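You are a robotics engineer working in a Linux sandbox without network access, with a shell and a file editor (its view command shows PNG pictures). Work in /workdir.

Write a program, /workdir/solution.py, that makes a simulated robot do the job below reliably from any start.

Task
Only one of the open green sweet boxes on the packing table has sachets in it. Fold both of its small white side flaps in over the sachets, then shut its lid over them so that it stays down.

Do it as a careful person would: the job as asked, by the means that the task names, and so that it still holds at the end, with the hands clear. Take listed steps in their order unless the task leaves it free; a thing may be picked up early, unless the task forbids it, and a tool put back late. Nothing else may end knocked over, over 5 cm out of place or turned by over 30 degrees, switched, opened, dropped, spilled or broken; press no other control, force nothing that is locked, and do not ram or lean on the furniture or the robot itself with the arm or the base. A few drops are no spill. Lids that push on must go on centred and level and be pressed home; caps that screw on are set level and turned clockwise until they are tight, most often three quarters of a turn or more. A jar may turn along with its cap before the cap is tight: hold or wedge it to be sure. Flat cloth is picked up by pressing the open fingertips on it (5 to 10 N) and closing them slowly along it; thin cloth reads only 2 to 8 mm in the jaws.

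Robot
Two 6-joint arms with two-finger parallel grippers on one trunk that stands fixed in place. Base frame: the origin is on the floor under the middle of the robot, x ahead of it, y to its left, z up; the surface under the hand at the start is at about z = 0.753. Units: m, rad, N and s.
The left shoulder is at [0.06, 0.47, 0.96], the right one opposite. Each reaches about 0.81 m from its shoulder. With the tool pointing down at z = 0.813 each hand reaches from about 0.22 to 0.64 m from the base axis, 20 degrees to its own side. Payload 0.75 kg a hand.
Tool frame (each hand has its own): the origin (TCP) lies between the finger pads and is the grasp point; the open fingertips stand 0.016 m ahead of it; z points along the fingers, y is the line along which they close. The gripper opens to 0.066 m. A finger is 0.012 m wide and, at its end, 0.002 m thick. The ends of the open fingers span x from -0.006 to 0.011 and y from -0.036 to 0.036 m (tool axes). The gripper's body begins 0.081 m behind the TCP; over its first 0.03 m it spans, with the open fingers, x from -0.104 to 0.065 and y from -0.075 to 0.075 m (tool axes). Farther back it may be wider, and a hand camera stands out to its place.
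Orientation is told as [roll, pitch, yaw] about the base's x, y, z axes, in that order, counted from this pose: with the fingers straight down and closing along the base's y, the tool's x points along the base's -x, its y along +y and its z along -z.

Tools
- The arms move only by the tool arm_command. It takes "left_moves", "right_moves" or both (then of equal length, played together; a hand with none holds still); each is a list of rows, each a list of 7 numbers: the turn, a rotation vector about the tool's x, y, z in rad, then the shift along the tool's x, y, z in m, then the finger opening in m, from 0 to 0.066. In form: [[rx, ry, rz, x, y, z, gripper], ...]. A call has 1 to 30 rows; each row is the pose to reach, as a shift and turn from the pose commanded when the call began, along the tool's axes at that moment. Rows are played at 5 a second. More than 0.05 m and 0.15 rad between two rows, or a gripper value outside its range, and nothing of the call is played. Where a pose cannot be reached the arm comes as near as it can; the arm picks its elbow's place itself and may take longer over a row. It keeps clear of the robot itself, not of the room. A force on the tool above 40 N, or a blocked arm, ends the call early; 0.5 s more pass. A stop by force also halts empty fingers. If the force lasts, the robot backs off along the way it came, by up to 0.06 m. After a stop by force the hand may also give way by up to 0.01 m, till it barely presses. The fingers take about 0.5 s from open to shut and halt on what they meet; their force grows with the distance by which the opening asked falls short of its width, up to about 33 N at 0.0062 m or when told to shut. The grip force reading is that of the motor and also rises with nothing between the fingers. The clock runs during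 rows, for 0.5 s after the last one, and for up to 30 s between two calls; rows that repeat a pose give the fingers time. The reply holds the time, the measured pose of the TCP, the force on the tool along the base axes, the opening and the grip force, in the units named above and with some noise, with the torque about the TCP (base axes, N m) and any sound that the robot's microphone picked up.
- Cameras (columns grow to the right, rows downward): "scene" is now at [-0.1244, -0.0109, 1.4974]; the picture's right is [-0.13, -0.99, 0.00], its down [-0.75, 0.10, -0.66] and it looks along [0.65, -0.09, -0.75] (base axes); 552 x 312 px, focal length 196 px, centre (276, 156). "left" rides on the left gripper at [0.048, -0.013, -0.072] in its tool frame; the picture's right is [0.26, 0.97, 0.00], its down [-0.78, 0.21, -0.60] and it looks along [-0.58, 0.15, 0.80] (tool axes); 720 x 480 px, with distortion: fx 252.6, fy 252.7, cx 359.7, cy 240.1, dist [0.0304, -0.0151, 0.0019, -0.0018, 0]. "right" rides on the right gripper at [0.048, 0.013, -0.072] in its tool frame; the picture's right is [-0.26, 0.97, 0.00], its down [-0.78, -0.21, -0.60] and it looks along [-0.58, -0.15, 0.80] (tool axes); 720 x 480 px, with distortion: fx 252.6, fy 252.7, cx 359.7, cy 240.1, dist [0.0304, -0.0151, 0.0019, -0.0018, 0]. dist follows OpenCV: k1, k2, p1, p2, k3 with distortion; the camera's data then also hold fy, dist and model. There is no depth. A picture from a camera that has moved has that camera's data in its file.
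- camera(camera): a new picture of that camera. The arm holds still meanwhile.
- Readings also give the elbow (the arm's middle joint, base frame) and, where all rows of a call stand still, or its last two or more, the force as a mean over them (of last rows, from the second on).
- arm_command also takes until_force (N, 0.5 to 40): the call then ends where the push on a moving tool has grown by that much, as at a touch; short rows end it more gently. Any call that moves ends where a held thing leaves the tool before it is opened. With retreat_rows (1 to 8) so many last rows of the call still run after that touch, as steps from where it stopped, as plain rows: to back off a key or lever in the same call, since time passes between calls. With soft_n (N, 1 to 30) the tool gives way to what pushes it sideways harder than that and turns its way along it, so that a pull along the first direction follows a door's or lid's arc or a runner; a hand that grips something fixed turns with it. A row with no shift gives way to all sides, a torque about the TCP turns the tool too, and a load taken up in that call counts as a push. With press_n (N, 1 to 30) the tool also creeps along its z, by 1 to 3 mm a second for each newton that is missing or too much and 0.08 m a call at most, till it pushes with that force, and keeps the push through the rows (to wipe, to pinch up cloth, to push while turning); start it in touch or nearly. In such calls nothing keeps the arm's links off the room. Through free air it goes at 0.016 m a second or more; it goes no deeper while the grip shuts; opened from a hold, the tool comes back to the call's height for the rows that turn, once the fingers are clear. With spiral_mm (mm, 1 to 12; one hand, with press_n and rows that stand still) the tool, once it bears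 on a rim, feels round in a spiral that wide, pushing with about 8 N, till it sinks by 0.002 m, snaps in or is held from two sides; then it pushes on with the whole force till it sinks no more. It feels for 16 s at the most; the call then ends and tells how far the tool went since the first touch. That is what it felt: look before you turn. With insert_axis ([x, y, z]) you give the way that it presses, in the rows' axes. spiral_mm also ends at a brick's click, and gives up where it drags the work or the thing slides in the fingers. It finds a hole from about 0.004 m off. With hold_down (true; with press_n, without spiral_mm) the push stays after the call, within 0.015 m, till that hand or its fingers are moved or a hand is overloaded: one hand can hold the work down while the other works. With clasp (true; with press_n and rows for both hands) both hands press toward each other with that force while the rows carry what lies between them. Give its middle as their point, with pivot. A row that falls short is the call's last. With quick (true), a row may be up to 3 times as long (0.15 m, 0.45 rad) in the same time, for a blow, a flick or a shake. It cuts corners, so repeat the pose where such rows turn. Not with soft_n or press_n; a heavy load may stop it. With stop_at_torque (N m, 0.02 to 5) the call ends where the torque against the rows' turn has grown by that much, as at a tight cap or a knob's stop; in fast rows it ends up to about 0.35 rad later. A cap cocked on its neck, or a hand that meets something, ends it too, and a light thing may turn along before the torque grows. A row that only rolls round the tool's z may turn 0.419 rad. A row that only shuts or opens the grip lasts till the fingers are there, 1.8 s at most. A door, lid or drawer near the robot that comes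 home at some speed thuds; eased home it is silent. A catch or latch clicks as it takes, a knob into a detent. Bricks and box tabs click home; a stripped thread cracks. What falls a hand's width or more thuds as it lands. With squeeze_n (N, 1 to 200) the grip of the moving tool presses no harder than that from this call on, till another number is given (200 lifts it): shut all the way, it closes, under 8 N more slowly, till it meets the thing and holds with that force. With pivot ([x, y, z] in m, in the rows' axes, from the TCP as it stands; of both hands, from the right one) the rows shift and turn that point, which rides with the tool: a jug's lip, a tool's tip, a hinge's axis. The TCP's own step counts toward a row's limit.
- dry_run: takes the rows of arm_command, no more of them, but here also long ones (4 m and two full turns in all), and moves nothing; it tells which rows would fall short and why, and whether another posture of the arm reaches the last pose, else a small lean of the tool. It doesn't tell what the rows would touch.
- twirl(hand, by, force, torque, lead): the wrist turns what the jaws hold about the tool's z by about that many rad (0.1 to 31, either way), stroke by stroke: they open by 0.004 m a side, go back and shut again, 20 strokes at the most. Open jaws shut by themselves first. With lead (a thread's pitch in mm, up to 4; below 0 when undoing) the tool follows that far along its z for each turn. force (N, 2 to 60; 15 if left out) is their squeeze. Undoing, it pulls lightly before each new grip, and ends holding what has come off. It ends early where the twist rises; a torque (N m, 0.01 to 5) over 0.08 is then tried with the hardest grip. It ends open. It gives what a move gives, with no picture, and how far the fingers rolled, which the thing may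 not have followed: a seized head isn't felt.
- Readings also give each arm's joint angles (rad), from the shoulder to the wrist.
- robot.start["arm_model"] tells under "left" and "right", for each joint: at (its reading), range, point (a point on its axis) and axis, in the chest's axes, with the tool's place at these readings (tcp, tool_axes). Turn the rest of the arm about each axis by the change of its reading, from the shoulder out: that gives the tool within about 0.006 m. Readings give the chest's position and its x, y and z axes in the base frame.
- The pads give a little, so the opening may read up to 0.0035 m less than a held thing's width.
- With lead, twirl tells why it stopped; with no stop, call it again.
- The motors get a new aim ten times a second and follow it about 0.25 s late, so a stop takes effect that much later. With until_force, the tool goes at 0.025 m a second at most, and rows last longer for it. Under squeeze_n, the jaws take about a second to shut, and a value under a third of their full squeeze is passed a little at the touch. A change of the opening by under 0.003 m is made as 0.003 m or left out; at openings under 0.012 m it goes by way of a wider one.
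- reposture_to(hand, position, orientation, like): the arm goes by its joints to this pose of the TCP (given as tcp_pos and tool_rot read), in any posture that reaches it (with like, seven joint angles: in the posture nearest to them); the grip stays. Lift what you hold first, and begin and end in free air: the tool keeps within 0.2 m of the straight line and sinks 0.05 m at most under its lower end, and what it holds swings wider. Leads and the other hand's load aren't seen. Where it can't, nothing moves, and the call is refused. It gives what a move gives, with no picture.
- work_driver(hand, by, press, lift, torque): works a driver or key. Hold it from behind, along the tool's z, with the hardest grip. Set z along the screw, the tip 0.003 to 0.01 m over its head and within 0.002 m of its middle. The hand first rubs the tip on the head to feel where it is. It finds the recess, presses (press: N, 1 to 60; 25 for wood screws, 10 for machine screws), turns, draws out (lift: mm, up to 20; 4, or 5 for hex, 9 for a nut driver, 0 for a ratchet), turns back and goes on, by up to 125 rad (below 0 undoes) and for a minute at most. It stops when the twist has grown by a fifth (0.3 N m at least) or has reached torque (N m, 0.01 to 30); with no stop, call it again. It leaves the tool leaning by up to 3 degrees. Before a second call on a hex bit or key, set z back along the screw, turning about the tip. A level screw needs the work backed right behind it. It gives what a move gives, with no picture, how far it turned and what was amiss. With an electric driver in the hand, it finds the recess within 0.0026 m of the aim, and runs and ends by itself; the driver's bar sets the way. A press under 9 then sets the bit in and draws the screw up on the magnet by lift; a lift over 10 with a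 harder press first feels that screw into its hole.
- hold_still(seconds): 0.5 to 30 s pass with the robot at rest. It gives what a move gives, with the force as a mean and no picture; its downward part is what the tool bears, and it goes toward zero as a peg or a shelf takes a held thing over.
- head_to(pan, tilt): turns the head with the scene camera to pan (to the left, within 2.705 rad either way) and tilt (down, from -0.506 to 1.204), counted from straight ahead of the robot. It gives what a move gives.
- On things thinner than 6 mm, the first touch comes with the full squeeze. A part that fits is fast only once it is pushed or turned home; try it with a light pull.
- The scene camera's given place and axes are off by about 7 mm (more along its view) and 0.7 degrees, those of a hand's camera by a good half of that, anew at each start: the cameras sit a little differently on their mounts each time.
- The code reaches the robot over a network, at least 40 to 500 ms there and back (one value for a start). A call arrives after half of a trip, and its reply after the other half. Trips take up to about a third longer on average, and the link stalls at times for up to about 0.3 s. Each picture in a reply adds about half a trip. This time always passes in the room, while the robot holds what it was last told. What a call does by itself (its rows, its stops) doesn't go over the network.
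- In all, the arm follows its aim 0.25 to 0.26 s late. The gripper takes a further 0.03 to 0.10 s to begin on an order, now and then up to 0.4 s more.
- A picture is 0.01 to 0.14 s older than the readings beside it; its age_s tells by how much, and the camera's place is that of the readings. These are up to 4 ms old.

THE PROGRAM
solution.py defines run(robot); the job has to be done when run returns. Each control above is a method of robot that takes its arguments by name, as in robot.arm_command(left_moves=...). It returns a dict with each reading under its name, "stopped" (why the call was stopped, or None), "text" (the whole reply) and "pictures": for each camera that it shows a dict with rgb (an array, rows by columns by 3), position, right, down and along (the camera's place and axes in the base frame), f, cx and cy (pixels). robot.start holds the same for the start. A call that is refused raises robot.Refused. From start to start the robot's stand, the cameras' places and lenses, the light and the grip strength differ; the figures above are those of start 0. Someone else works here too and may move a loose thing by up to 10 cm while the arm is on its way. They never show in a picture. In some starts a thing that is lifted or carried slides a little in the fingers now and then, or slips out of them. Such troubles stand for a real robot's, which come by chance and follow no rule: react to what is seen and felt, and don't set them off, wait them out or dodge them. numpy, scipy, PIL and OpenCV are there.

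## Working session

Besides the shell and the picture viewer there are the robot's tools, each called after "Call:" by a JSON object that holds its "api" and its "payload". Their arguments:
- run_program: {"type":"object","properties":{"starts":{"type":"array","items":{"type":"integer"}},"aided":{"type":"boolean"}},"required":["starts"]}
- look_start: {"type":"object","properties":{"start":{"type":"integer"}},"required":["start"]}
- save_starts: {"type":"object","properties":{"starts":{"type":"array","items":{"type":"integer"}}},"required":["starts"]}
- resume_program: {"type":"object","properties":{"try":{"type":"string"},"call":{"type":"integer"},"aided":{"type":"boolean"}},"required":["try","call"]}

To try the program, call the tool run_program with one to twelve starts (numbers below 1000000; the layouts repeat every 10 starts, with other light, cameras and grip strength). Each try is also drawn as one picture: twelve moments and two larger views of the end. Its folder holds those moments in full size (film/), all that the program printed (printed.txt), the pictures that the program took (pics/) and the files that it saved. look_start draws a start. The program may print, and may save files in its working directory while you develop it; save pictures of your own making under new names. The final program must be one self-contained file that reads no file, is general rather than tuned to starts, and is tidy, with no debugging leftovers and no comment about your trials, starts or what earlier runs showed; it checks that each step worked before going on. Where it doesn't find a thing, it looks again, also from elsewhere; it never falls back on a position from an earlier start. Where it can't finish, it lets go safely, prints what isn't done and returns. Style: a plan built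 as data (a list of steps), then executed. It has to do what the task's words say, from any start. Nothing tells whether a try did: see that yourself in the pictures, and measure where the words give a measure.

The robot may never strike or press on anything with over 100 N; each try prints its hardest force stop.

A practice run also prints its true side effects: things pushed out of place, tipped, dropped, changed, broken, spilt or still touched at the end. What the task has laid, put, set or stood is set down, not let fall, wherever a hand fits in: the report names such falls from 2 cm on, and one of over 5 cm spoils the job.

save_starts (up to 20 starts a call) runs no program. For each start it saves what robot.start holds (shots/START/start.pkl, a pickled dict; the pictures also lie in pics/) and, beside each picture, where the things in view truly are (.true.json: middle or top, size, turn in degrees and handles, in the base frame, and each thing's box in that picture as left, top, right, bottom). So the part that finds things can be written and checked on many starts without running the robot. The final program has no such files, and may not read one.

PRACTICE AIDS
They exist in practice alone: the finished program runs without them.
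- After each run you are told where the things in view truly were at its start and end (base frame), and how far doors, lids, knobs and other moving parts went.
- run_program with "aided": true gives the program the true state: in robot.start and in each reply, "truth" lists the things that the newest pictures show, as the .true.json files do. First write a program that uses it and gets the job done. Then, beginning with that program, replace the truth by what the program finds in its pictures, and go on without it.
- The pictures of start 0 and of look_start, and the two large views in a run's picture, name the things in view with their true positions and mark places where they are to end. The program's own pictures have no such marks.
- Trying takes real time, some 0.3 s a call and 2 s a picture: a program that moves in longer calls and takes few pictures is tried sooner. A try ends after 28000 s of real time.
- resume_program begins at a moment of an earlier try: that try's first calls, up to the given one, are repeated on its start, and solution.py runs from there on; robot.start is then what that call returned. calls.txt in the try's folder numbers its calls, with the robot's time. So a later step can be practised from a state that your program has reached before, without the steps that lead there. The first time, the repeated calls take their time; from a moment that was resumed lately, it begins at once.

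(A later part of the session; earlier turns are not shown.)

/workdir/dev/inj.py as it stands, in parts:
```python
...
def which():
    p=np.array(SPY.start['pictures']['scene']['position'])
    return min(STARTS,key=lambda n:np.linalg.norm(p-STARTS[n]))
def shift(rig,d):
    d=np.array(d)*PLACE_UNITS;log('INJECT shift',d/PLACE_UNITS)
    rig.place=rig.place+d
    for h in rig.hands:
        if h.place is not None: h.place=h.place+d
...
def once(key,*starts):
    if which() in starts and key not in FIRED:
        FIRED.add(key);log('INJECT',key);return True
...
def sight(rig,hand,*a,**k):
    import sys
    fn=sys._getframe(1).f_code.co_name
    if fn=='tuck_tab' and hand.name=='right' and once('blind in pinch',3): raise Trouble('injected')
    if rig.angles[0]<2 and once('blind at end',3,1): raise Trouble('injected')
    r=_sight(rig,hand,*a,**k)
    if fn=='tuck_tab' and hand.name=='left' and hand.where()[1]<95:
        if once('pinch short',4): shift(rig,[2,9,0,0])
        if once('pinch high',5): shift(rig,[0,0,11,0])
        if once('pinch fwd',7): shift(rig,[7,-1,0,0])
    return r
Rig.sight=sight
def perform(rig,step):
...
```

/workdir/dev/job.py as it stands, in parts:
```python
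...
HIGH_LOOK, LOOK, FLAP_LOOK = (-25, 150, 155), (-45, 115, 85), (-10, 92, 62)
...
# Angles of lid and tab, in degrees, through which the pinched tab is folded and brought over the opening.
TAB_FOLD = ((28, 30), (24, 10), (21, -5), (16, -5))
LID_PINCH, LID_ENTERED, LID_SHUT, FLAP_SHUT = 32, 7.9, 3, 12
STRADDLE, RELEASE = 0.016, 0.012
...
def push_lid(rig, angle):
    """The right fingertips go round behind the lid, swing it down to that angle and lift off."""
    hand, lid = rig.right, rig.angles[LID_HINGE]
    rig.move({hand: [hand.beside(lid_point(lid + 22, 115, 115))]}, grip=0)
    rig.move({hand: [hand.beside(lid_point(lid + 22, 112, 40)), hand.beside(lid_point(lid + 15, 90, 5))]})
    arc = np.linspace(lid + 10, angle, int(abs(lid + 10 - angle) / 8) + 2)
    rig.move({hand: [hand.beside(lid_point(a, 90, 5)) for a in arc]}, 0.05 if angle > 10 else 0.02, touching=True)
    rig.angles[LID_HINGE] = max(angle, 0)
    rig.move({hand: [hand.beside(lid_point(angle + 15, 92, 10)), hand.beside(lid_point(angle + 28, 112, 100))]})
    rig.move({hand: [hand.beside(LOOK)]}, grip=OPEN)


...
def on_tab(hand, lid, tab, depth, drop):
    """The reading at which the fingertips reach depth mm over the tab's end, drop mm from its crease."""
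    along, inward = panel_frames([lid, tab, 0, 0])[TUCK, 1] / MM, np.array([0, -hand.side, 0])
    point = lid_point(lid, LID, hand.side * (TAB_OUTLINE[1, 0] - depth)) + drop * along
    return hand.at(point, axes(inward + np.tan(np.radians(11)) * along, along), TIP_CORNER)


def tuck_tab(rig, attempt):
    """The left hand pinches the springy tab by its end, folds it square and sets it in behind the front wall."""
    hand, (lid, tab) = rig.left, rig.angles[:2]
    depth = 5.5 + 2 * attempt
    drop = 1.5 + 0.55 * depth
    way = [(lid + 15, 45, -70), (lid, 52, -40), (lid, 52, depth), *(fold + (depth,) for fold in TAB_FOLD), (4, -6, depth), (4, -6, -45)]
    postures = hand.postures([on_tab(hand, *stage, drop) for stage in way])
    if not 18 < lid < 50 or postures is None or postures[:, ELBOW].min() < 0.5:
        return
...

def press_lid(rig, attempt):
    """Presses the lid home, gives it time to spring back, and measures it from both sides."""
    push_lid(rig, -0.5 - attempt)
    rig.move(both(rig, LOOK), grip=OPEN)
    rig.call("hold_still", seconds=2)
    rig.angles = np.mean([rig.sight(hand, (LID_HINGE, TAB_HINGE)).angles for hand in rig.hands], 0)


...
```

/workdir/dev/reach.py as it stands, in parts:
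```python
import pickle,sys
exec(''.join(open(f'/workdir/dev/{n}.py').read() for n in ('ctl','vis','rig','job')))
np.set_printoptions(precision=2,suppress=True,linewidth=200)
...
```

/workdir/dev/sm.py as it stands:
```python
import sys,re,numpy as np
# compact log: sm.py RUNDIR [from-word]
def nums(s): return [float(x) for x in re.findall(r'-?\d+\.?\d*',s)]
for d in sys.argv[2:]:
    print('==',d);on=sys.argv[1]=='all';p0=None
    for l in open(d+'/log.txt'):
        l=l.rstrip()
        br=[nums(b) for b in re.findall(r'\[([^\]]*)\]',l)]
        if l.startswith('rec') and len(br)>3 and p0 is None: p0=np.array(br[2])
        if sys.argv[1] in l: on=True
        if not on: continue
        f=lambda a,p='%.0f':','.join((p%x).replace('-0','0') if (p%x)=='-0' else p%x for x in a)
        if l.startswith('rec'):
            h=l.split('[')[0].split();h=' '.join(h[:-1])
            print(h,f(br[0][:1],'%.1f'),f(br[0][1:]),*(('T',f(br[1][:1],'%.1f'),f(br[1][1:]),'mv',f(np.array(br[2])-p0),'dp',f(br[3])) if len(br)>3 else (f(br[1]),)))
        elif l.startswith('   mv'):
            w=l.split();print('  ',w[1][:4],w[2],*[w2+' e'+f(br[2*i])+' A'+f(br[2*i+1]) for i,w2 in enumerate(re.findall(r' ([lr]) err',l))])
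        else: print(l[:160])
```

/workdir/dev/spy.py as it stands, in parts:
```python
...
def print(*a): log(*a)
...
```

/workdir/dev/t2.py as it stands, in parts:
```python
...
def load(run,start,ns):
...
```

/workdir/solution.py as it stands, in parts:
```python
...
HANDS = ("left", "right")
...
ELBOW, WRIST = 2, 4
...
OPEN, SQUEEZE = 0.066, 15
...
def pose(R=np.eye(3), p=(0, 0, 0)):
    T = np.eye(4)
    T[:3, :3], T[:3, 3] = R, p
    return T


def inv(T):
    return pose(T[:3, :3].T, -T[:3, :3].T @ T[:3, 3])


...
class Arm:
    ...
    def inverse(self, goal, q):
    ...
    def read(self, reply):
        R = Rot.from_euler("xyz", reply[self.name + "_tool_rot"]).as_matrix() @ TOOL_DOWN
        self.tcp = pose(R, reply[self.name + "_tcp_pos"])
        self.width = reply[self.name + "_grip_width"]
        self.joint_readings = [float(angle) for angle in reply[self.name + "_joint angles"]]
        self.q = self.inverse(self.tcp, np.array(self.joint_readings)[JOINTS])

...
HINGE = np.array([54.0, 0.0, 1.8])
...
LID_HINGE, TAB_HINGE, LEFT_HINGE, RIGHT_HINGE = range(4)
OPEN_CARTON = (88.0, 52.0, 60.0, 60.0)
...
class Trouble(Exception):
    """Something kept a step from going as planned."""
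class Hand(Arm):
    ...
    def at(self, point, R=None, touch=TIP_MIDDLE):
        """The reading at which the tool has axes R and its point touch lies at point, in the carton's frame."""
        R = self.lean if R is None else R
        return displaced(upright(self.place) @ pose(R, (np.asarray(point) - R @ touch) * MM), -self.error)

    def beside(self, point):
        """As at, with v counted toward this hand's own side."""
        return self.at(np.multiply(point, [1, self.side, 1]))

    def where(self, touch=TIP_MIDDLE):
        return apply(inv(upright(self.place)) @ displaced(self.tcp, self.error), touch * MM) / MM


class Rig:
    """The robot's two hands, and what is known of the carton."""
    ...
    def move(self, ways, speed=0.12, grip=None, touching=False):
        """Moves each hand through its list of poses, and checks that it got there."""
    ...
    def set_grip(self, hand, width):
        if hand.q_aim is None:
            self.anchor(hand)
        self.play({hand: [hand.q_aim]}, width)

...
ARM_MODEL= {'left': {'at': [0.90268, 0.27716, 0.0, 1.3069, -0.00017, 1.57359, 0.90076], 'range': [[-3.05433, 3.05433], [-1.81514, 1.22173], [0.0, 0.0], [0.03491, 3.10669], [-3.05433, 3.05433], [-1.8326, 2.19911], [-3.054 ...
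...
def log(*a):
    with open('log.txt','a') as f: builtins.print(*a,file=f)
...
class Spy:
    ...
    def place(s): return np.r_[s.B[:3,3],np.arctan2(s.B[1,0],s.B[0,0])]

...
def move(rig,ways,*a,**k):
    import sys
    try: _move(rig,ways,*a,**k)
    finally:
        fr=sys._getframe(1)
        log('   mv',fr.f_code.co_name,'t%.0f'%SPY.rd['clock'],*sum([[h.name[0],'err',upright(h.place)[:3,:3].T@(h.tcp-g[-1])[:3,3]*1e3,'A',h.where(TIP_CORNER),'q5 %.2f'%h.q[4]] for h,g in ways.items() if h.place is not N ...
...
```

```bash
cd /workdir; python3 - <<'E'
p='dev/job.py';s=open(p).read()
s=s.replace('''TAB_FOLD = ((28, 30), (24, 10), (21, -5), (16, -5))
''','''TAB_FOLD = ((30, 38), (16, -5))
# How far the fingertips reach over the tab's end and keep from its crease, in mm, for each attempt.
PINCHES = ((5.5, 4.5), (7, 7.5), (7.5, 5.5))
''')
a=s.index("def tuck_tab");b=s.index("def press_lid")
s=s[:a]+'''def pinch_tab(rig, depth, drop):
    """Slides the left fingers over the tab's end, looking twice on the way, and shuts them."""
    hand, lid, tab = rig.left, rig.angles[LID_HINGE], OPEN_CARTON[TAB_HINGE]
    rig.move({hand: [on_tab(hand, lid + 15, tab - 7, -70, drop), on_tab(hand, lid, tab, -40, drop)]}, grip=OPEN)
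    lid = rig.sight(hand).angles[LID_HINGE]
    rig.move({hand: [on_tab(hand, lid, tab, -16, drop)], rig.right: [rig.right.beside(LOOK)]}, 0.06)
    lid = rig.sight(hand).angles[LID_HINGE]
    rig.move({hand: [on_tab(hand, lid, tab, -8, drop)]}, 0.02, grip=STRADDLE)
    pinch = on_tab(hand, lid, tab, depth, drop)
    for _ in range(3):
        rig.move({hand: [pinch]}, 0.02)
        if (np.abs((inv(pinch) @ hand.tcp)[:3, 3]) < [0.001, 0.003, 0.001]).all():
            break
    rig.set_grip(hand, 0)


def guide_tab(rig, pinch, way):
    """Folds the pinched tab square and lowers it into the box, while the right camera watches; way gathers the poses."""
    level = rig.right.at(HINGE)[2, 3]

    def follow(lid, tab, expected, unsure):
        way.append(on_tab(rig.left, lid, tab, *pinch))
        rig.move({rig.left: way[-1:]}, 0.015, touching=expected <= LID_ENTERED)
        rig.angles[:2] = expected, tab
        rig.sight(rig.right, unsure)
        if rig.right.at(HINGE)[2, 3] > level + 0.014:
            raise Trouble("the box tips with the tab")
        if (rig.angles[:2] > [expected + 7, tab + 35]).any():
            raise Trouble("the tab doesn't follow the fingers")

    for lid, tab in TAB_FOLD:
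        follow(lid, tab, lid, (LID_HINGE, TAB_HINGE))
    for _ in range(2):
        if rig.angles[LID_HINGE] > LID_ENTERED + 0.5:
            lid = max(LID_LOWEST, lid + LID_ENTERED - rig.angles[LID_HINGE])
            follow(lid, tab, LID_ENTERED, ())


def tuck_tab(rig, attempt):
    """Sets the springy tab in behind the front wall; if that goes wrong, the hand retraces its way before it lets go."""
    hand, lid, (depth, drop) = rig.left, rig.angles[LID_HINGE], PINCHES[attempt]
    stages = [(lid + 15, 45, -70), (lid, 52, -40), (lid, 52, depth), (LID_LOWEST - 1, -6, depth), (LID_LOWEST - 1, -6, -45)]
    postures = hand.postures([on_tab(hand, *stage, drop) for stage in stages])
    if not 12 < lid < 50 or postures is None or postures[:, ELBOW].min() < 0.5:
        return
    pinch_tab(rig, depth, drop)
    way = [hand.tcp]
    try:
        guide_tab(rig, (depth, drop), way)
    except Trouble:
        rig.move({hand: way[-2::-1]}, 0.015, touching=True)
        rig.angles[:2] = lid, OPEN_CARTON[TAB_HINGE]
        raise
    rig.set_grip(hand, RELEASE)
    rig.move({hand: [hand.tcp @ pose(p=(-0.003, 0, -0.04))]}, 0.03)
    rig.move({hand: [hand.beside(LOOK)]}, grip=OPEN)
    rig.sight(rig.right, (LID_HINGE, TAB_HINGE))


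'''+s[b:]
s=s.replace("LID_PINCH, LID_ENTERED, LID_SHUT, FLAP_SHUT = 32, 7.9, 3, 12","LID_PINCH, LID_ENTERED, LID_LOWEST, LID_SHUT, FLAP_SHUT = 32, 7.9, 5, 3, 12")
s=s.replace("0.05 if angle > 10 else 0.02","0.05 if angle > 10 else 0.01")
open(p,'w').write(s)
p='dev/inj.py';s=open(p).read()
a=s.index("        if once('pinch short'");b=s.index("    return r\n")
s=s[:a]+'''        d={10:2,12:3,13:4,14:5,7:7,15:-3}.get(which())
        if d and once('pinch off',which()): shift(rig,[d*np.cos(rig.place[3]),d*np.sin(rig.place[3]),0,0])
'''+s[b:]
open(p,'w').write(s)
E
cat dev/{ctl,vis,rig,job,spy,inj}.py > solution.py; python3 -m py_compile solution.py
```

```text
(no output)
```

Call:
{"api": "run_program", "payload": {"starts": [10,12,13,14,7,15], "aided": true}}

```text
start 10: the program ran to its end; ended at 130 s after 51 calls; force stops 0; side effects: none; picture: runs/018_start10/film.png
truly, at the start (base frame, m): left packed box left dust flap middle [0.396, 0.047, 0.835], turned to 60.0 degrees (shut 0.0, open 150.0); left packed box right dust flap middle [0.357, -0.078, 0.835], turned to 60.0 degrees (shut 0.0, open 150.0); left packed box lid middle [0.424, -0.03, 0.879], turned to 88.0 degrees (shut 0.0, open 115.0); left packed box tuck flap middle [0.416, -0.028, 0.938], turned to 62.1 degrees (shut 10.0, open 80.0); packed sweet box middle [0.374, -0.015, 0.791], turned -107.0 degrees; sweet sachet middle [0.376, -0.015, 0.781], turned -17.0 degrees; right packed box left dust flap middle [0.396, -0.171, 0.824], turned to -0.0 degrees (shut 0.0, open 150.0); sweet sachet middle [0.376, -0.015, 0.775], turned -17.0 degrees; sweet sachet middle [0.377, -0.005, 0.769], turned -17.0 degrees; sweet sachet middle [0.377, 0.005, 0.764], turned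 -17.0 degrees; right packed box tuck flap middle [0.361, -0.244, 0.815], turned to 10.0 degrees (shut 10.0, open 80.0); right packed box lid middle [0.41, -0.229, 0.825], turned to -0.0 degrees (shut 0.0, open 115.0); tuck flap middle [0.457, 0.293, 0.759], turned to -0.3 degrees (shut 0.0, open 90.0); tuck flap middle [0.458, 0.297, 0.76], turned to -0.3 degrees (shut 0.0, open 90.0); tuck flap middle [0.41, 0.348, 0.766], turned to -0.0 degrees (shut 0.0, open 90.0); tuck flap middle [0.425, 0.345, 0.762], turned to 0.0 degrees (shut 0.0, open 90.0)
truly, at the end (base frame, m): left packed box left dust flap middle [0.394, 0.04, 0.824], turned to -0.0 degrees (shut 0.0, open 150.0); left packed box right dust flap middle [0.361, -0.074, 0.824], turned to -0.0 degrees (shut 0.0, open 150.0); left packed box lid middle [0.376, -0.016, 0.825], turned to -0.0 degrees (shut 0.0, open 115.0); right packed box left dust flap middle [0.396, -0.171, 0.824], turned to -0.0 degrees (shut 0.0, open 150.0); right packed box tuck flap middle [0.361, -0.244, 0.815], turned to 10.0 degrees (shut 10.0, open 80.0); right packed box lid middle [0.41, -0.229, 0.825], turned to -0.0 degrees (shut 0.0, open 115.0); left packed box tuck flap middle [0.326, -0.001, 0.815], turned to 9.9 degrees (shut 10.0, open 80.0); packed sweet box middle [0.41, -0.229, 0.791], turned -74.0 degrees; packed sweet box middle [0.375, -0.016, 0.791], turned -106.0 degrees; tuck flap middle [0.457, 0.293, 0.759], turned to -0.3 degrees (shut 0.0, open 90.0); tuck flap middle [0.458, 0.297, 0.76], turned to -0.3 degrees (shut 0.0, open 90.0); tuck flap middle [0.41, 0.348, 0.766], turned to -0.0 degrees (shut 0.0, open 90.0); tuck flap middle [0.425, 0.345, 0.762], turned to 0.0 degrees (shut 0.0, open 90.0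); tuck flap middle [0.43, 0.352, 0.764], turned to 0.0 degrees (shut 0.0, open 90.0); lid panel middle [0.463, 0.348, 0.761], turned to 0.8 degrees (shut 0.0, open 90.0); sweet sachet middle [0.554, 0.329, 0.769], turned 34.0 degrees
truly, parts that move: left packed box left dust flap turns from 0 (shut) to 150 (open) degrees: 60 at the start, -0 to 60 on the way, -0 at the end; left packed box right dust flap turns from 0 (shut) to 150 (open) degrees: 60 at the start, -0 to 60 on the way, -0 at the end; left packed box lid turns from 0 (shut) to 115 (open) degrees: 88 at the start, -0 to 88 on the way, -0 at the end; left packed box tuck flap turns from 10 (shut) to 80 (open) degrees: 62.1 at the start, 1.8 to 62.1 on the way, 9.9 at the end; right packed box left dust flap turns from 0 (shut) to 150 (open) degrees: -0 at the start, -0 to -0 on the way, -0 at the end; right packed box tuck flap turns from 10 (shut) to 80 (open) degrees: 10 at the start, 10 to 10 on the way, 10 at the end; right packed box lid turns from 0 (shut) to 115 (open) degrees: -0 at the start, -0 to -0 on the way, -0 at the end; tuck flap turns from 0 (shut) to 90 (open) degrees: -0.3 at the start, -0.3 to -0.3 on the way, -0.3 at the end

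start 12: the program ran to its end; ended at 110 s after 51 calls; force stops 0; side effects: none; picture: runs/018_start12/film.png
truly, at the start (base frame, m): left packed box left dust flap middle [0.427, 0.022, 0.835], turned to 60.0 degrees (shut 0.0, open 150.0); left packed box right dust flap middle [0.403, -0.107, 0.835], turned to 60.0 degrees (shut 0.0, open 150.0); left packed box lid middle [0.463, -0.052, 0.879], turned to 88.0 degrees (shut 0.0, open 115.0); left packed box tuck flap middle [0.455, -0.05, 0.939], turned to 62.1 degrees (shut 10.0, open 80.0); right packed box left dust flap middle [0.452, -0.195, 0.824], turned to -0.0 degrees (shut 0.0, open 150.0); right packed box tuck flap middle [0.425, -0.271, 0.816], turned to 10.0 degrees (shut 10.0, open 80.0); right packed box lid middle [0.473, -0.251, 0.826], turned to -0.0 degrees (shut 0.0, open 115.0); packed sweet box middle [0.412, -0.042, 0.792], turned -101.0 degrees; sweet sachet middle [0.414, -0.042, 0.781], turned -10.0 degrees; packed sweet box middle [0.473, -0.251, 0.792], turned -67.0 degrees; sweet sachet middle [0.414, -0.042, 0.776], turned -10.0 degrees; sweet sachet middle [0.414, -0.032, 0.77], turned -10.0 degrees; sweet sachet middle [0.413, -0.022, 0.764], turned -10.0 degrees; tuck flap middle [0.406, 0.322, 0.766], turned to -0.0 degrees (shut 0.0, open 90.0); upper dust flap middle [0.345, 0.349, 0.761], turned to 0.0 degrees (shut 0.0, open 90.0); tuck flap middle [0.459, 0.273, 0.76], turned to -0.3 degrees (shut 0.0, open 90.0)
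truly, at the end (base frame, m): left packed box left dust flap middle [0.424, 0.015, 0.824], turned to -0.0 degrees (shut 0.0, open 150.0); left packed box right dust flap middle [0.401, -0.102, 0.824], turned to -0.0 degrees (shut 0.0, open 150.0); left packed box lid middle [0.41, -0.043, 0.826], turned to -0.0 degrees (shut 0.0, open 115.0); right packed box left dust flap middle [0.452, -0.195, 0.824], turned to -0.0 degrees (shut 0.0, open 150.0); right packed box tuck flap middle [0.425, -0.271, 0.816], turned to 10.0 degrees (shut 10.0, open 80.0); right packed box lid middle [0.473, -0.251, 0.826], turned to -0.0 degrees (shut 0.0, open 115.0); left packed box tuck flap middle [0.359, -0.033, 0.816], turned to 9.9 degrees (shut 10.0, open 80.0); packed sweet box middle [0.473, -0.251, 0.792], turned -67.0 degrees; packed sweet box middle [0.41, -0.043, 0.792], turned -101.0 degrees; tuck flap middle [0.459, 0.273, 0.76], turned to -0.3 degrees (shut 0.0, open 90.0); tuck flap middle [0.459, 0.277, 0.76], turned to -0.3 degrees (shut 0.0, open 90.0); tuck flap middle [0.406, 0.322, 0.766], turned to -0.0 degrees (shut 0.0, open 90.0); tuck flap middle [0.421, 0.322, 0.762], turned to 0.0 degrees (shut 0.0, open 90.0); tuck flap middle [0.426, 0.329, 0.765], turned to 0.0 degrees (shut 0.0, open 90.0); lid panel middle [0.459, 0.328, 0.761], turned to 0.8 degrees (shut 0.0, open 90.0); sweet sachet middle [0.551, 0.32, 0.77], turned 40.0 degrees
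truly, parts that move: left packed box left dust flap turns from 0 (shut) to 150 (open) degrees: 60 at the start, -0 to 60 on the way, -0 at the end; left packed box right dust flap turns from 0 (shut) to 150 (open) degrees: 60 at the start, -0 to 60 on the way, -0 at the end; left packed box lid turns from 0 (shut) to 115 (open) degrees: 88 at the start, -0 to 88 on the way, -0 at the end; left packed box tuck flap turns from 10 (shut) to 80 (open) degrees: 62.1 at the start, -0.6 to 62.1 on the way, 9.9 at the end; right packed box left dust flap turns from 0 (shut) to 150 (open) degrees: -0 at the start, -0 to -0 on the way, -0 at the end; right packed box tuck flap turns from 10 (shut) to 80 (open) degrees: 10 at the start, 10 to 10 on the way, 10 at the end; right packed box lid turns from 0 (shut) to 115 (open) degrees: -0 at the start, -0 to -0 on the way, -0 at the end; tuck flap turns from 0 (shut) to 90 (open) degrees: -0 at the start, -0 to -0 on the way, -0 at the end

start 13: the program ran to its end; ended at 121 s after 49 calls; force stops 0; side effects: none; picture: runs/018_start13/film.png
truly, at the start (base frame, m): left packed box left dust flap middle [0.43, 0.055, 0.822], turned to 60.0 degrees (shut 0.0, open 150.0); left packed box right dust flap middle [0.404, -0.074, 0.822], turned to 60.0 degrees (shut 0.0, open 150.0); left packed box lid middle [0.465, -0.019, 0.866], turned to 88.0 degrees (shut 0.0, open 115.0); left packed box tuck flap middle [0.457, -0.018, 0.925], turned to 62.1 degrees (shut 10.0, open 80.0); right packed box left dust flap middle [0.452, -0.163, 0.811], turned to -0.0 degrees (shut 0.0, open 150.0); right packed box tuck flap middle [0.425, -0.238, 0.802], turned to 10.0 degrees (shut 10.0, open 80.0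); right packed box lid middle [0.473, -0.219, 0.812], turned to -0.0 degrees (shut 0.0, open 115.0); packed sweet box middle [0.414, -0.009, 0.778], turned -101.0 degrees; sweet sachet middle [0.416, -0.01, 0.768], turned -11.0 degrees; sweet sachet middle [0.416, -0.01, 0.762], turned -11.0 degrees; sweet sachet middle [0.416, 0.0, 0.756], turned -11.0 degrees; packed sweet box middle [0.472, -0.219, 0.778], turned -68.0 degrees; sweet sachet middle [0.415, 0.01, 0.75], turned -11.0 degrees; tuck flap middle [0.412, 0.355, 0.752], turned to -0.0 degrees (shut 0.0, open 90.0); tuck flap middle [0.464, 0.305, 0.746], turned to -0.3 degrees (shut 0.0, open 90.0); tuck flap middle [0.465, 0.309, 0.747], turned to -0.3 degrees (shut 0.0, open 90.0)
truly, at the end (base frame, m): left packed box left dust flap middle [0.46, 0.079, 0.811], turned to -0.0 degrees (shut 0.0, open 150.0); left packed box right dust flap middle [0.408, -0.027, 0.811], turned to -0.0 degrees (shut 0.0, open 150.0); left packed box lid middle [0.432, 0.027, 0.814], turned to 1.6 degrees (shut 0.0, open 115.0); right packed box left dust flap middle [0.452, -0.163, 0.811], turned to -0.0 degrees (shut 0.0, open 150.0); left packed box tuck flap middle [0.386, 0.05, 0.805], turned to 8.4 degrees (shut 10.0, open 80.0); right packed box lid middle [0.473, -0.219, 0.812], turned to -0.0 degrees (shut 0.0, open 115.0); tuck flap middle [0.464, 0.305, 0.746], turned to -0.3 degrees (shut 0.0, open 90.0); tuck flap middle [0.465, 0.309, 0.747], turned to -0.3 degrees (shut 0.0, open 90.0); packed sweet box middle [0.432, 0.027, 0.778], turned -116.0 degrees; packed sweet box middle [0.472, -0.219, 0.778], turned -68.0 degrees; sweet sachet middle [0.557, 0.351, 0.756], turned 40.0 degrees; tuck flap middle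 [0.427, 0.354, 0.749], turned to 0.0 degrees (shut 0.0, open 90.0); tuck flap middle [0.412, 0.355, 0.752], turned to -0.0 degrees (shut 0.0, open 90.0); lid panel middle [0.465, 0.36, 0.748], turned to 0.8 degrees (shut 0.0, open 90.0); sweet sachet middle [0.627, 0.319, 0.759], turned -102.0 degrees; sweet sachet middle [0.667, 0.206, 0.748], turned -168.0 degrees
truly, parts that move: left packed box left dust flap turns from 0 (shut) to 150 (open) degrees: 60 at the start, -0 to 60 on the way, -0 at the end; left packed box right dust flap turns from 0 (shut) to 150 (open) degrees: 60 at the start, -0 to 60 on the way, -0 at the end; left packed box lid turns from 0 (shut) to 115 (open) degrees: 88 at the start, 1.6 to 88 on the way, 1.6 at the end; left packed box tuck flap turns from 10 (shut) to 80 (open) degrees: 62.1 at the start, 3.3 to 62.1 on the way, 8.4 at the end; right packed box left dust flap turns from 0 (shut) to 150 (open) degrees: -0 at the start, -0 to -0 on the way, -0 at the end; right packed box tuck flap turns from 10 (shut) to 80 (open) degrees: 10 at the start, 10 to 10 on the way, 10 at the end; right packed box lid turns from 0 (shut) to 115 (open) degrees: -0 at the start, -0 to -0 on the way, -0 at the end; tuck flap turns from 0 (shut) to 90 (open) degrees: -0 at the start, -0 to -0 on the way, -0 at the end

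start 14: the program ran to its end; ended at 114 s after 51 calls; force stops 0; side effects: none; picture: runs/018_start14/film.png
truly, at the start (base frame, m): left packed box left dust flap middle [0.398, 0.125, 0.82], turned to 60.0 degrees (shut 0.0, open 150.0); left packed box right dust flap middle [0.378, -0.005, 0.82], turned to 60.0 degrees (shut 0.0, open 150.0); left packed box lid middle [0.437, 0.052, 0.864], turned to 88.0 degrees (shut 0.0, open 115.0); right packed box left dust flap middle [0.431, -0.091, 0.809], turned to -0.0 degrees (shut 0.0, open 150.0); right packed box tuck flap middle [0.407, -0.168, 0.8], turned to 10.0 degrees (shut 10.0, open 80.0); right packed box lid middle [0.454, -0.146, 0.81], turned to -0.0 degrees (shut 0.0, open 115.0); packed sweet box middle [0.385, 0.06, 0.776], turned -98.0 degrees; sweet sachet middle [0.388, 0.06, 0.766], turned -8.0 degrees; packed sweet box middle [0.454, -0.146, 0.776], turned -65.0 degrees; sweet sachet middle [0.388, 0.06, 0.76], turned -8.0 degrees; sweet sachet middle [0.387, 0.07, 0.754], turned -8.0 degrees; sweet sachet middle [0.386, 0.08, 0.748], turned -8.0 degrees; tuck flap middle [0.42, 0.377, 0.744], turned to -0.3 degrees (shut 0.0, open 90.0); tuck flap middle [0.42, 0.381, 0.745], turned to -0.3 degrees (shut 0.0, open 90.0); tuck flap middle [0.365, 0.424, 0.75], turned to -0.0 degrees (shut 0.0, open 90.0); tuck flap middle [0.38, 0.424, 0.746], turned to 0.0 degrees (shut 0.0, open 90.0)
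truly, at the end (base frame, m): left packed box left dust flap middle [0.397, 0.117, 0.809], turned to -0.0 degrees (shut 0.0, open 150.0); left packed box right dust flap middle [0.382, 0.0, 0.809], turned to -0.0 degrees (shut 0.0, open 150.0); left packed box lid middle [0.387, 0.059, 0.81], turned to -0.0 degrees (shut 0.0, open 115.0); right packed box left dust flap middle [0.431, -0.091, 0.809], turned to -0.0 degrees (shut 0.0, open 150.0); right packed box tuck flap middle [0.407, -0.168, 0.8], turned to 10.0 degrees (shut 10.0, open 80.0); right packed box lid middle [0.454, -0.146, 0.81], turned to -0.0 degrees (shut 0.0, open 115.0); left packed box tuck flap middle [0.336, 0.065, 0.8], turned to 9.9 degrees (shut 10.0, open 80.0); packed sweet box middle [0.454, -0.146, 0.776], turned -65.0 degrees; packed sweet box middle [0.387, 0.059, 0.776], turned -97.0 degrees; tuck flap middle [0.42, 0.377, 0.744], turned to -0.3 degrees (shut 0.0, open 90.0); tuck flap middle [0.42, 0.381, 0.745], turned to -0.3 degrees (shut 0.0, open 90.0); tuck flap middle [0.365, 0.424, 0.75], turned to -0.0 degrees (shut 0.0, open 90.0); tuck flap middle [0.38, 0.424, 0.746], turned to 0.0 degrees (shut 0.0, open 90.0); tuck flap middle [0.384, 0.431, 0.749], turned to 0.0 degrees (shut 0.0, open 90.0); lid panel middle [0.418, 0.432, 0.746], turned to 0.8 degrees (shut 0.0, open 90.0); sweet sachet middle [0.51, 0.427, 0.754], turned 42.0 degrees
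truly, parts that move: left packed box left dust flap turns from 0 (shut) to 150 (open) degrees: 60 at the start, -0 to 60 on the way, -0 at the end; left packed box right dust flap turns from 0 (shut) to 150 (open) degrees: 60 at the start, -0 to 60 on the way, -0 at the end; left packed box lid turns from 0 (shut) to 115 (open) degrees: 88 at the start, -0 to 88 on the way, -0 at the end; right packed box left dust flap turns from 0 (shut) to 150 (open) degrees: -0 at the start, -0 to -0 on the way, -0 at the end; right packed box tuck flap turns from 10 (shut) to 80 (open) degrees: 10 at the start, 10 to 10 on the way, 10 at the end; right packed box lid turns from 0 (shut) to 115 (open) degrees: -0 at the start, -0 to -0 on the way, -0 at the end; tuck flap turns from 0 (shut) to 90 (open) degrees: -0.3 at the start, -0.3 to -0.3 on the way, -0.3 at the end; tuck flap turns from 0 (shut) to 90 (open) degrees: -0.3 at the start, -0.3 to -0.3 on the way, -0.3 at the end

start 7: the program ran to its end; ended at 136 s after 52 calls; force stops 0; side effects: none; picture: runs/018_start7/film.png
truly, at the start (base frame, m): left packed box left dust flap middle [0.395, 0.047, 0.818], turned to 60.0 degrees (shut 0.0, open 150.0); left packed box right dust flap middle [0.37, -0.081, 0.818], turned to 60.0 degrees (shut 0.0, open 150.0); left packed box lid middle [0.431, -0.026, 0.862], turned to 88.0 degrees (shut 0.0, open 115.0); left packed box tuck flap middle [0.423, -0.025, 0.921], turned to 62.1 degrees (shut 10.0, open 80.0); right packed box left dust flap middle [0.419, -0.17, 0.807], turned to -0.0 degrees (shut 0.0, open 150.0); right packed box lid middle [0.441, -0.225, 0.808], turned to -0.0 degrees (shut 0.0, open 115.0); right packed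 box tuck flap middle [0.393, -0.246, 0.799], turned to 10.0 degrees (shut 10.0, open 80.0); packed sweet box middle [0.44, -0.226, 0.775], turned -67.0 degrees; packed sweet box middle [0.38, -0.017, 0.775], turned -101.0 degrees; sweet sachet middle [0.382, -0.017, 0.764], turned -11.0 degrees; sweet sachet middle [0.382, -0.007, 0.753], turned -11.0 degrees; sweet sachet middle [0.381, 0.003, 0.747], turned -11.0 degrees; sweet sachet middle [0.382, -0.017, 0.758], turned -11.0 degrees; tuck flap middle [0.427, 0.299, 0.742], turned to -0.3 degrees (shut 0.0, open 90.0); tuck flap middle [0.427, 0.302, 0.743], turned to -0.3 degrees (shut 0.0, open 90.0); sweet sachet middle [0.559, -0.275, 0.745], turned 151.0 degrees
truly, at the end (base frame, m): left packed box left dust flap middle [0.389, 0.045, 0.807], turned to -0.0 degrees (shut 0.0, open 150.0); left packed box right dust flap middle [0.369, -0.072, 0.807], turned to -0.0 degrees (shut 0.0, open 150.0); left packed box lid middle [0.377, -0.013, 0.808], turned to -0.0 degrees (shut 0.0, open 115.0); right packed box left dust flap middle [0.419, -0.17, 0.807], turned to -0.0 degrees (shut 0.0, open 150.0); right packed box tuck flap middle [0.393, -0.246, 0.799], turned to 10.0 degrees (shut 10.0, open 80.0); right packed box lid middle [0.441, -0.225, 0.808], turned to -0.0 degrees (shut 0.0, open 115.0); left packed box tuck flap middle [0.326, -0.004, 0.799], turned to 9.9 degrees (shut 10.0, open 80.0); packed sweet box middle [0.44, -0.226, 0.775], turned -67.0 degrees; packed sweet box middle [0.376, -0.013, 0.775], turned -100.0 degrees; tuck flap middle [0.427, 0.299, 0.742], turned to -0.3 degrees (shut 0.0, open 90.0); tuck flap middle [0.427, 0.302, 0.743], turned to -0.3 degrees (shut 0.0, open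 90.0); tuck flap middle [0.374, 0.348, 0.749], turned to -0.0 degrees (shut 0.0, open 90.0); tuck flap middle [0.389, 0.347, 0.745], turned to 0.0 degrees (shut 0.0, open 90.0); tuck flap middle [0.394, 0.355, 0.747], turned to 0.0 degrees (shut 0.0, open 90.0); lid panel middle [0.427, 0.354, 0.744], turned to 0.8 degrees (shut 0.0, open 90.0); sweet sachet middle [0.519, 0.345, 0.752], turned 40.0 degrees
truly, parts that move: left packed box left dust flap turns from 0 (shut) to 150 (open) degrees: 60 at the start, -0 to 60 on the way, -0 at the end; left packed box right dust flap turns from 0 (shut) to 150 (open) degrees: 60 at the start, -0 to 60 on the way, -0 at the end; left packed box lid turns from 0 (shut) to 115 (open) degrees: 88 at the start, -0 to 88 on the way, -0 at the end; left packed box tuck flap turns from 10 (shut) to 80 (open) degrees: 62.1 at the start, 0.1 to 62.1 on the way, 9.9 at the end; right packed box left dust flap turns from 0 (shut) to 150 (open) degrees: -0 at the start, -0 to -0 on the way, -0 at the end; right packed box lid turns from 0 (shut) to 115 (open) degrees: -0 at the start, -0 to -0 on the way, -0 at the end; right packed box tuck flap turns from 10 (shut) to 80 (open) degrees: 10 at the start, 10 to 10 on the way, 10 at the end; tuck flap turns from 0 (shut) to 90 (open) degrees: -0.3 at the start, -0.3 to -0.3 on the way, -0.3 at the end

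start 15: the program ran to its end; ended at 109 s after 52 calls; force stops 0; side effects: none; picture: runs/018_start15/film.png
truly, at the start (base frame, m): left packed box left dust flap middle [0.384, 0.045, 0.824], turned to 60.0 degrees (shut 0.0, open 150.0); left packed box right dust flap middle [0.35, -0.082, 0.824], turned to 60.0 degrees (shut 0.0, open 150.0); left packed box lid middle [0.414, -0.031, 0.868], turned to 88.0 degrees (shut 0.0, open 115.0); left packed box tuck flap middle [0.407, -0.029, 0.927], turned to 62.1 degrees (shut 10.0, open 80.0); right packed box left dust flap middle [0.393, -0.174, 0.813], turned to -0.0 degrees (shut 0.0, open 150.0); right packed box lid middle [0.41, -0.231, 0.814], turned to -0.0 degrees (shut 0.0, open 115.0); right packed box tuck flap middle [0.361, -0.247, 0.804], turned to 10.0 degrees (shut 10.0, open 80.0); packed sweet box middle [0.364, -0.018, 0.78], turned -105.0 degrees; sweet sachet middle [0.367, -0.019, 0.77], turned -15.0 degrees; packed sweet box middle [0.409, -0.231, 0.78], turned -71.0 degrees; sweet sachet middle [0.367, -0.019, 0.764], turned -15.0 degrees; sweet sachet middle [0.367, -0.009, 0.758], turned -15.0 degrees; sweet sachet middle [0.367, 0.001, 0.752], turned -15.0 degrees; tuck flap middle [0.434, 0.293, 0.748], turned to -0.3 degrees (shut 0.0, open 90.0); tuck flap middle [0.435, 0.297, 0.749], turned to -0.3 degrees (shut 0.0, open 90.0); tuck flap middle [0.385, 0.346, 0.754], turned to -0.0 degrees (shut 0.0, open 90.0)
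truly, at the end (base frame, m): left packed box left dust flap middle [0.386, 0.041, 0.813], turned to -0.0 degrees (shut 0.0, open 150.0); left packed box right dust flap middle [0.353, -0.073, 0.813], turned to -0.0 degrees (shut 0.0, open 150.0); left packed box lid middle [0.367, -0.016, 0.814], turned to -0.0 degrees (shut 0.0, open 115.0); right packed box left dust flap middle [0.393, -0.174, 0.813], turned to -0.0 degrees (shut 0.0, open 150.0); right packed box tuck flap middle [0.361, -0.247, 0.804], turned to 10.0 degrees (shut 10.0, open 80.0); right packed box lid middle [0.41, -0.231, 0.814], turned to -0.0 degrees (shut 0.0, open 115.0); left packed box tuck flap middle [0.317, -0.001, 0.804], turned to 9.9 degrees (shut 10.0, open 80.0); packed sweet box middle [0.409, -0.231, 0.78], turned -71.0 degrees; packed sweet box middle [0.367, -0.016, 0.78], turned -106.0 degrees; tuck flap middle [0.434, 0.293, 0.748], turned to -0.3 degrees (shut 0.0, open 90.0); tuck flap middle [0.435, 0.297, 0.749], turned to -0.3 degrees (shut 0.0, open 90.0); tuck flap middle [0.385, 0.346, 0.754], turned to -0.0 degrees (shut 0.0, open 90.0); tuck flap middle [0.4, 0.344, 0.751], turned to 0.0 degrees (shut 0.0, open 90.0); tuck flap middle [0.405, 0.351, 0.753], turned to 0.0 degrees (shut 0.0, open 90.0); lid panel middle [0.438, 0.348, 0.75], turned to 0.8 degrees (shut 0.0, open 90.0); sweet sachet middle [0.529, 0.333, 0.758], turned 36.0 degrees
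truly, parts that move: left packed box left dust flap turns from 0 (shut) to 150 (open) degrees: 60 at the start, -0 to 60 on the way, -0 at the end; left packed box right dust flap turns from 0 (shut) to 150 (open) degrees: 60 at the start, -0 to 60 on the way, -0 at the end; left packed box lid turns from 0 (shut) to 115 (open) degrees: 88 at the start, -0 to 88 on the way, -0 at the end; left packed box tuck flap turns from 10 (shut) to 80 (open) degrees: 62.1 at the start, -0.1 to 62.1 on the way, 9.9 at the end; right packed box left dust flap turns from 0 (shut) to 150 (open) degrees: -0 at the start, -0 to -0 on the way, -0 at the end; right packed box lid turns from 0 (shut) to 115 (open) degrees: -0 at the start, -0 to -0 on the way, -0 at the end; right packed box tuck flap turns from 10 (shut) to 80 (open) degrees: 10 at the start, 10 to 10 on the way, 10 at the end; tuck flap turns from 0 (shut) to 90 (open) degrees: -0.3 at the start, -0.3 to -0.3 on the way, -0.3 at the end
```

```bash
cd /workdir; for n in 10 12 13 14 7 15; do python3 dev/sm.py "INJECT shift" runs/018_start$n | sed '/done: tuck/,$d' | grep -v "thud" | cut -c1-100; done;  python3 dev/sm.py "done: tuck" runs/018_start13 | grep -v "   push\|with"
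```

```text
== runs/018_start10
== runs/018_start12
== runs/018_start13
== runs/018_start14
== runs/018_start7
== runs/018_start15
== runs/018_start13
done: tuck the lid's tab in
   pres t107 l e-1,-1,1 A-41,114,86 r e0,1,2 A-40,-114,88
rec14 l d4 e0.37 -0.9 67,0,8 T 1.6 -2,0,0 mv 18,36,0,-15 dp -24,-1,-2,8
rec14 l d22 e0.74 1.9 -4,0,4 T 1.6 -2,0,0 mv 18,36,0,-15 dp -6,3,-1,2
rec15 r d4 e0.83 2.0 -4,0,4 T 1.6 -2,0,0 mv 18,36,0,-15 dp -9,-4,-1,5
done: press the lid shut
```

```bash
cd /workdir; python3 dev/sm.py "lower the" runs/018_start13 | cut -c1-100 | head -28;  for n in 10 12 14 7 15; do python3 dev/sm.py "lower the" runs/018_start$n | sed '/done: tuck/,$d' | grep "^rec.* r \|==" | cut -c1-100; done; grep -c thud runs/018_start*/log.txt | tr '\n' ' '
```

```text
== runs/018_start13
done: lower the lid part way
   pinc t56 l e0,1,0 A-42,111,52
rec 8 l d4 e0.78 29.1 54,0,1 T 29.2 52,0,0 mv 2,4,0,0 dp -12,1,-3,2
   pinc t59 l e1,0,0 A-42,86,52 r e0,-1,0 A-40,-116,85
rec 9 l d4 e0.74 29.0 54,0,0 T 29.2 52,0,0 mv 2,4,0,0 dp -12,1,-3,2
   pinc t63 l e1,-1,-1 A-42,77,51
   pinc t64 l e0,0,-2 A-43,64,51
   foll t68 l e0,0,-2 A-42,64,51
rec10 r d4 e0.82 29.2 37,0,0 T 29.4 37,0,0 mv 2,4,0,0 dp -11,2,-3,2
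     arm_command ['heard: thud'] None
   foll t74 l e0,0,0 A-49,64,27
rec11 r d4 e0.85 16.3 -4,0,1 T 16.1 -7,0,0 mv 2,4,0,1 dp -10,2,-3,2
   foll t79 l e0,0,-1 A-51,64,10
rec12 r d4 e0.86 7.5 -5,0,2 T 7.1 -6,0,0 mv 3,4,0,1 dp -11,2,-3,2
   tuck t85 l e0,0,-1 A-48,102,22
   tuck t90 l e0,0,0 A-40,115,85
rec13 r d4 e0.84 7.1 4,0,4 T 7.3 -5,0,0 mv 18,37,0,-15 dp -30,-10,-3,10
done: tuck the lid's tab in
   push t95 r e0,2,2 A-41,-113,60
   push t97 r e-1,-3,-2 A-25,-8,34
   push t102 r e-1,-1,-1 A-32,-6,0
   push t104 r e1,1,-1 A-39,-99,53
   push t106 r e0,-2,-1 A-40,-117,84
   pres t107 l e-1,-1,1 A-41,114,86 r e0,1,2 A-40,-114,88
rec14 l d4 e0.37 -0.9 67,0,8 T 1.6 -2,0,0 mv 18,36,0,-15 dp -24,-1,-2,8
rec14 l d22 e0.74 1.9 -4,0,4 T 1.6 -2,0,0 mv 18,36,0,-15 dp -6,3,-1,2
rec15 r d4 e0.83 2.0 -4,0,4 T 1.6 -2,0,0 mv 18,36,0,-15 dp -9,-4,-1,5
== runs/018_start10
rec10 r d4 e0.84 29.2 37,0,0 T 29.4 37,0,0 mv -2,4,0,1 dp 0,-3,-2,-2
rec11 r d4 e0.83 16.7 -3,0,0 T 16.6 -6,0,0 mv 0,2,0,2 dp 0,-3,-2,-2
rec12 r d4 e0.85 9.0 -2,0,0 T 8.6 -7,0,0 mv 0,1,0,2 dp 0,-2,-2,-2
rec13 r d4 e0.85 8.2 -3,0,0 T 8.1 -8,0,0 mv 0,0,0,2 dp -1,-2,-2,-2
rec14 r d4 e0.85 8.6 -2,0,0 T 8.0 -5,0,0 mv 1,0,0,1 dp -2,-1,-2,-2
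== runs/018_start12
rec10 r d4 e0.80 27.5 40,0,0 T 27.9 39,0,0 mv -1,1,0,-1 dp -1,2,-4,0
rec11 r d4 e0.80 17.2 -4,0,-2 T 17.4 -8,0,0 mv -2,1,1,0 dp 0,2,-5,0
rec12 r d4 e0.82 9.3 -3,0,-2 T 9.3 -10,0,0 mv -3,0,0,0 dp 0,3,-4,0
rec13 r d4 e0.82 8.5 -4,0,-2 T 8.6 -11,0,0 mv -3,-1,0,0 dp 0,4,-4,0
rec14 r d4 e0.80 9.0 -2,0,-2 T 8.6 -5,0,0 mv -3,-1,0,-1 dp -1,4,-4,0
== runs/018_start14
rec10 r d4 e0.82 29.2 39,-1,0 T 29.3 38,0,0 mv -1,-1,0,0 dp -7,1,-3,1
rec11 r d4 e0.84 16.0 -3,-1,0 T 16.0 -5,0,0 mv 1,-1,1,2 dp -7,0,-5,0
rec12 r d4 e0.84 8.8 -4,-1,0 T 8.5 -7,0,0 mv 1,-1,1,2 dp -7,1,-4,0
rec13 r d4 e0.84 8.5 -4,-1,1 T 8.2 -7,0,0 mv 1,-2,1,2 dp -7,2,-4,0
rec14 r d4 e0.83 8.5 -4,-1,2 T 8.1 -5,0,0 mv 2,-2,0,1 dp -8,2,-3,0
== runs/018_start7
rec10 r d4 e0.84 30.0 36,0,0 T 30.2 36,0,0 mv -2,2,0,0 dp 3,-5,3,-1
rec11 r d4 e0.86 18.3 -6,0,0 T 18.2 -8,0,0 mv -2,3,0,1 dp 4,-6,3,-2
rec12 r d4 e0.87 8.7 -4,0,0 T 8.6 -9,0,0 mv -2,2,0,1 dp 4,-5,4,-2
rec13 r d4 e0.87 8.8 -3,0,0 T 8.5 -10,0,0 mv -2,2,0,1 dp 3,-5,4,-2
rec14 r d4 e0.86 9.5 -2,0,1 T 8.9 -5,0,0 mv -3,5,0,1 dp 4,-7,3,-2
== runs/018_start15
rec10 r d4 e0.83 31.7 56,0,1 T 31.7 34,0,0 mv -1,5,0,0 dp 0,-1,-4,0
rec11 r d4 e0.85 17.1 -4,0,0 T 17.1 -8,0,0 mv 0,3,1,1 dp 0,0,-4,-1
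rec12 r d4 e0.86 9.0 -2,0,0 T 8.9 -8,0,0 mv -1,4,1,0 dp -1,-1,-5,-1
rec13 r d4 e0.85 8.6 -3,0,0 T 8.6 -10,0,0 mv 0,2,1,0 dp -1,0,-4,-1
rec14 r d4 e0.84 8.8 -1,0,0 T 8.5 -5,0,0 mv 2,3,0,-1 dp -3,1,-4,1
runs/018_start10/log.txt:3 runs/018_start12/log.txt:2 runs/018_start13/log.txt:2 runs/018_start14/log.txt:3 runs/018_start15/log.txt:3 runs/018_start7/log.txt:3 
```

```bash
cd /workdir; sed -i "s/fn=='tuck_tab' and hand.name=='left'/fn=='pinch_tab'/; s/fn=='tuck_tab' and hand.name=='right'/fn=='follow'/" dev/inj.py; sed -n 29,38p runs/018_start13/calls.txt | cut -c1-900; python3 - <<'E'
import pickle
r=pickle.load(open('runs/018_start13/rec_012.pkl','rb'))[1]
for o in r['truth']:
    if o['name'] in('left packed box lid',) or o['name'].startswith('packed'): print(o)
E
```

```text
29 68.0 s arm_command
30 68.3 s camera
31 74.1 s arm_command
32 74.4 s camera
33 79.1 s arm_command
34 79.4 s camera
35 82.6 s arm_command
36 85.0 s arm_command
37 90.2 s arm_command
38 90.5 s camera
{'name': 'left packed box lid', 'centre': [0.418, -0.005, 0.819], 'handles': [[0.367, 0.004, 0.826]], 'moves': 'turns', 'axis': [0.18, 0.98, 0.0], 'pivot': [0.47, -0.015, 0.812], 'now': 7.1, 'shut_open': [0.0, 115.0]}
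{'name': 'packed sweet box', 'centre': [0.417, -0.005, 0.778], 'size': [0.145, 0.108, 0.065], 'yaw': -101.0, 'tilt': 0, 'foot_top_z': [0.746, 0.811]}
{'name': 'packed sweet box', 'centre': [0.472, -0.219, 0.778], 'size': [0.145, 0.108, 0.065], 'yaw': -68.0, 'tilt': 0, 'foot_top_z': [0.746, 0.811]}
```

```bash
cd /workdir; cat > dev/e12.py <<'E'
class H(Arm): pass
def run(robot):
    global SPY
    r=robot.hold_still(seconds=0.5);r['arm_model']=ARM_MODEL
    SPY=Spy(robot);rig=Rig.__new__(Rig);rig.robot=SPY;rig.left,rig.right=rig.hands=[H(n,r) for n in HANDS]
    h=rig.left;h.place=None;h.grip=0
    d=h.inverse(pose(p=(0,0,-.005))@h.tcp,h.q)-h.q
    h.q_aim=h.q+np.where(d>0,h.lead[1],h.lead[-1]);t0=h.tcp.copy();B=[]
    def look(n):
        SPY.camera(camera='right');SPY.camera(camera='left')
        if not B:B.append(SPY.B)
        R=B[0][:3,:3].T
        log(n,'w%.1f'%(h.width*1e3),'hand',R@(h.tcp-t0)[:3,3]*1e3,'ang',SPY.ang[:2],'hinge',R@(SPY.B-B[0])[:3,3]*1e3,'yaw%.1f'%np.degrees(SPY.place()[3]),'axz',SPY.last['lid']['axis'][2])
    look('held')
    EXPERIMENT
E
python3 - <<'E'
s=open('/workdir/dev/e12.py').read().replace('EXPERIMENT','''rig.set_grip(h,0.012);look('open')
    t=h.tcp.copy()
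    for k in (1,2,3,4):
        _move(rig,{h:[t@pose(p=(-0.0003*k,0,-0.004*k))]},0.03,touching=True);look(k)''')
open('/workdir/solution.py','w').write(''.join(open(f'/workdir/dev/{n}.py').read() for n in('ctl','vis','rig','job','spy'))+s)
E
```

```text
(no output)
```

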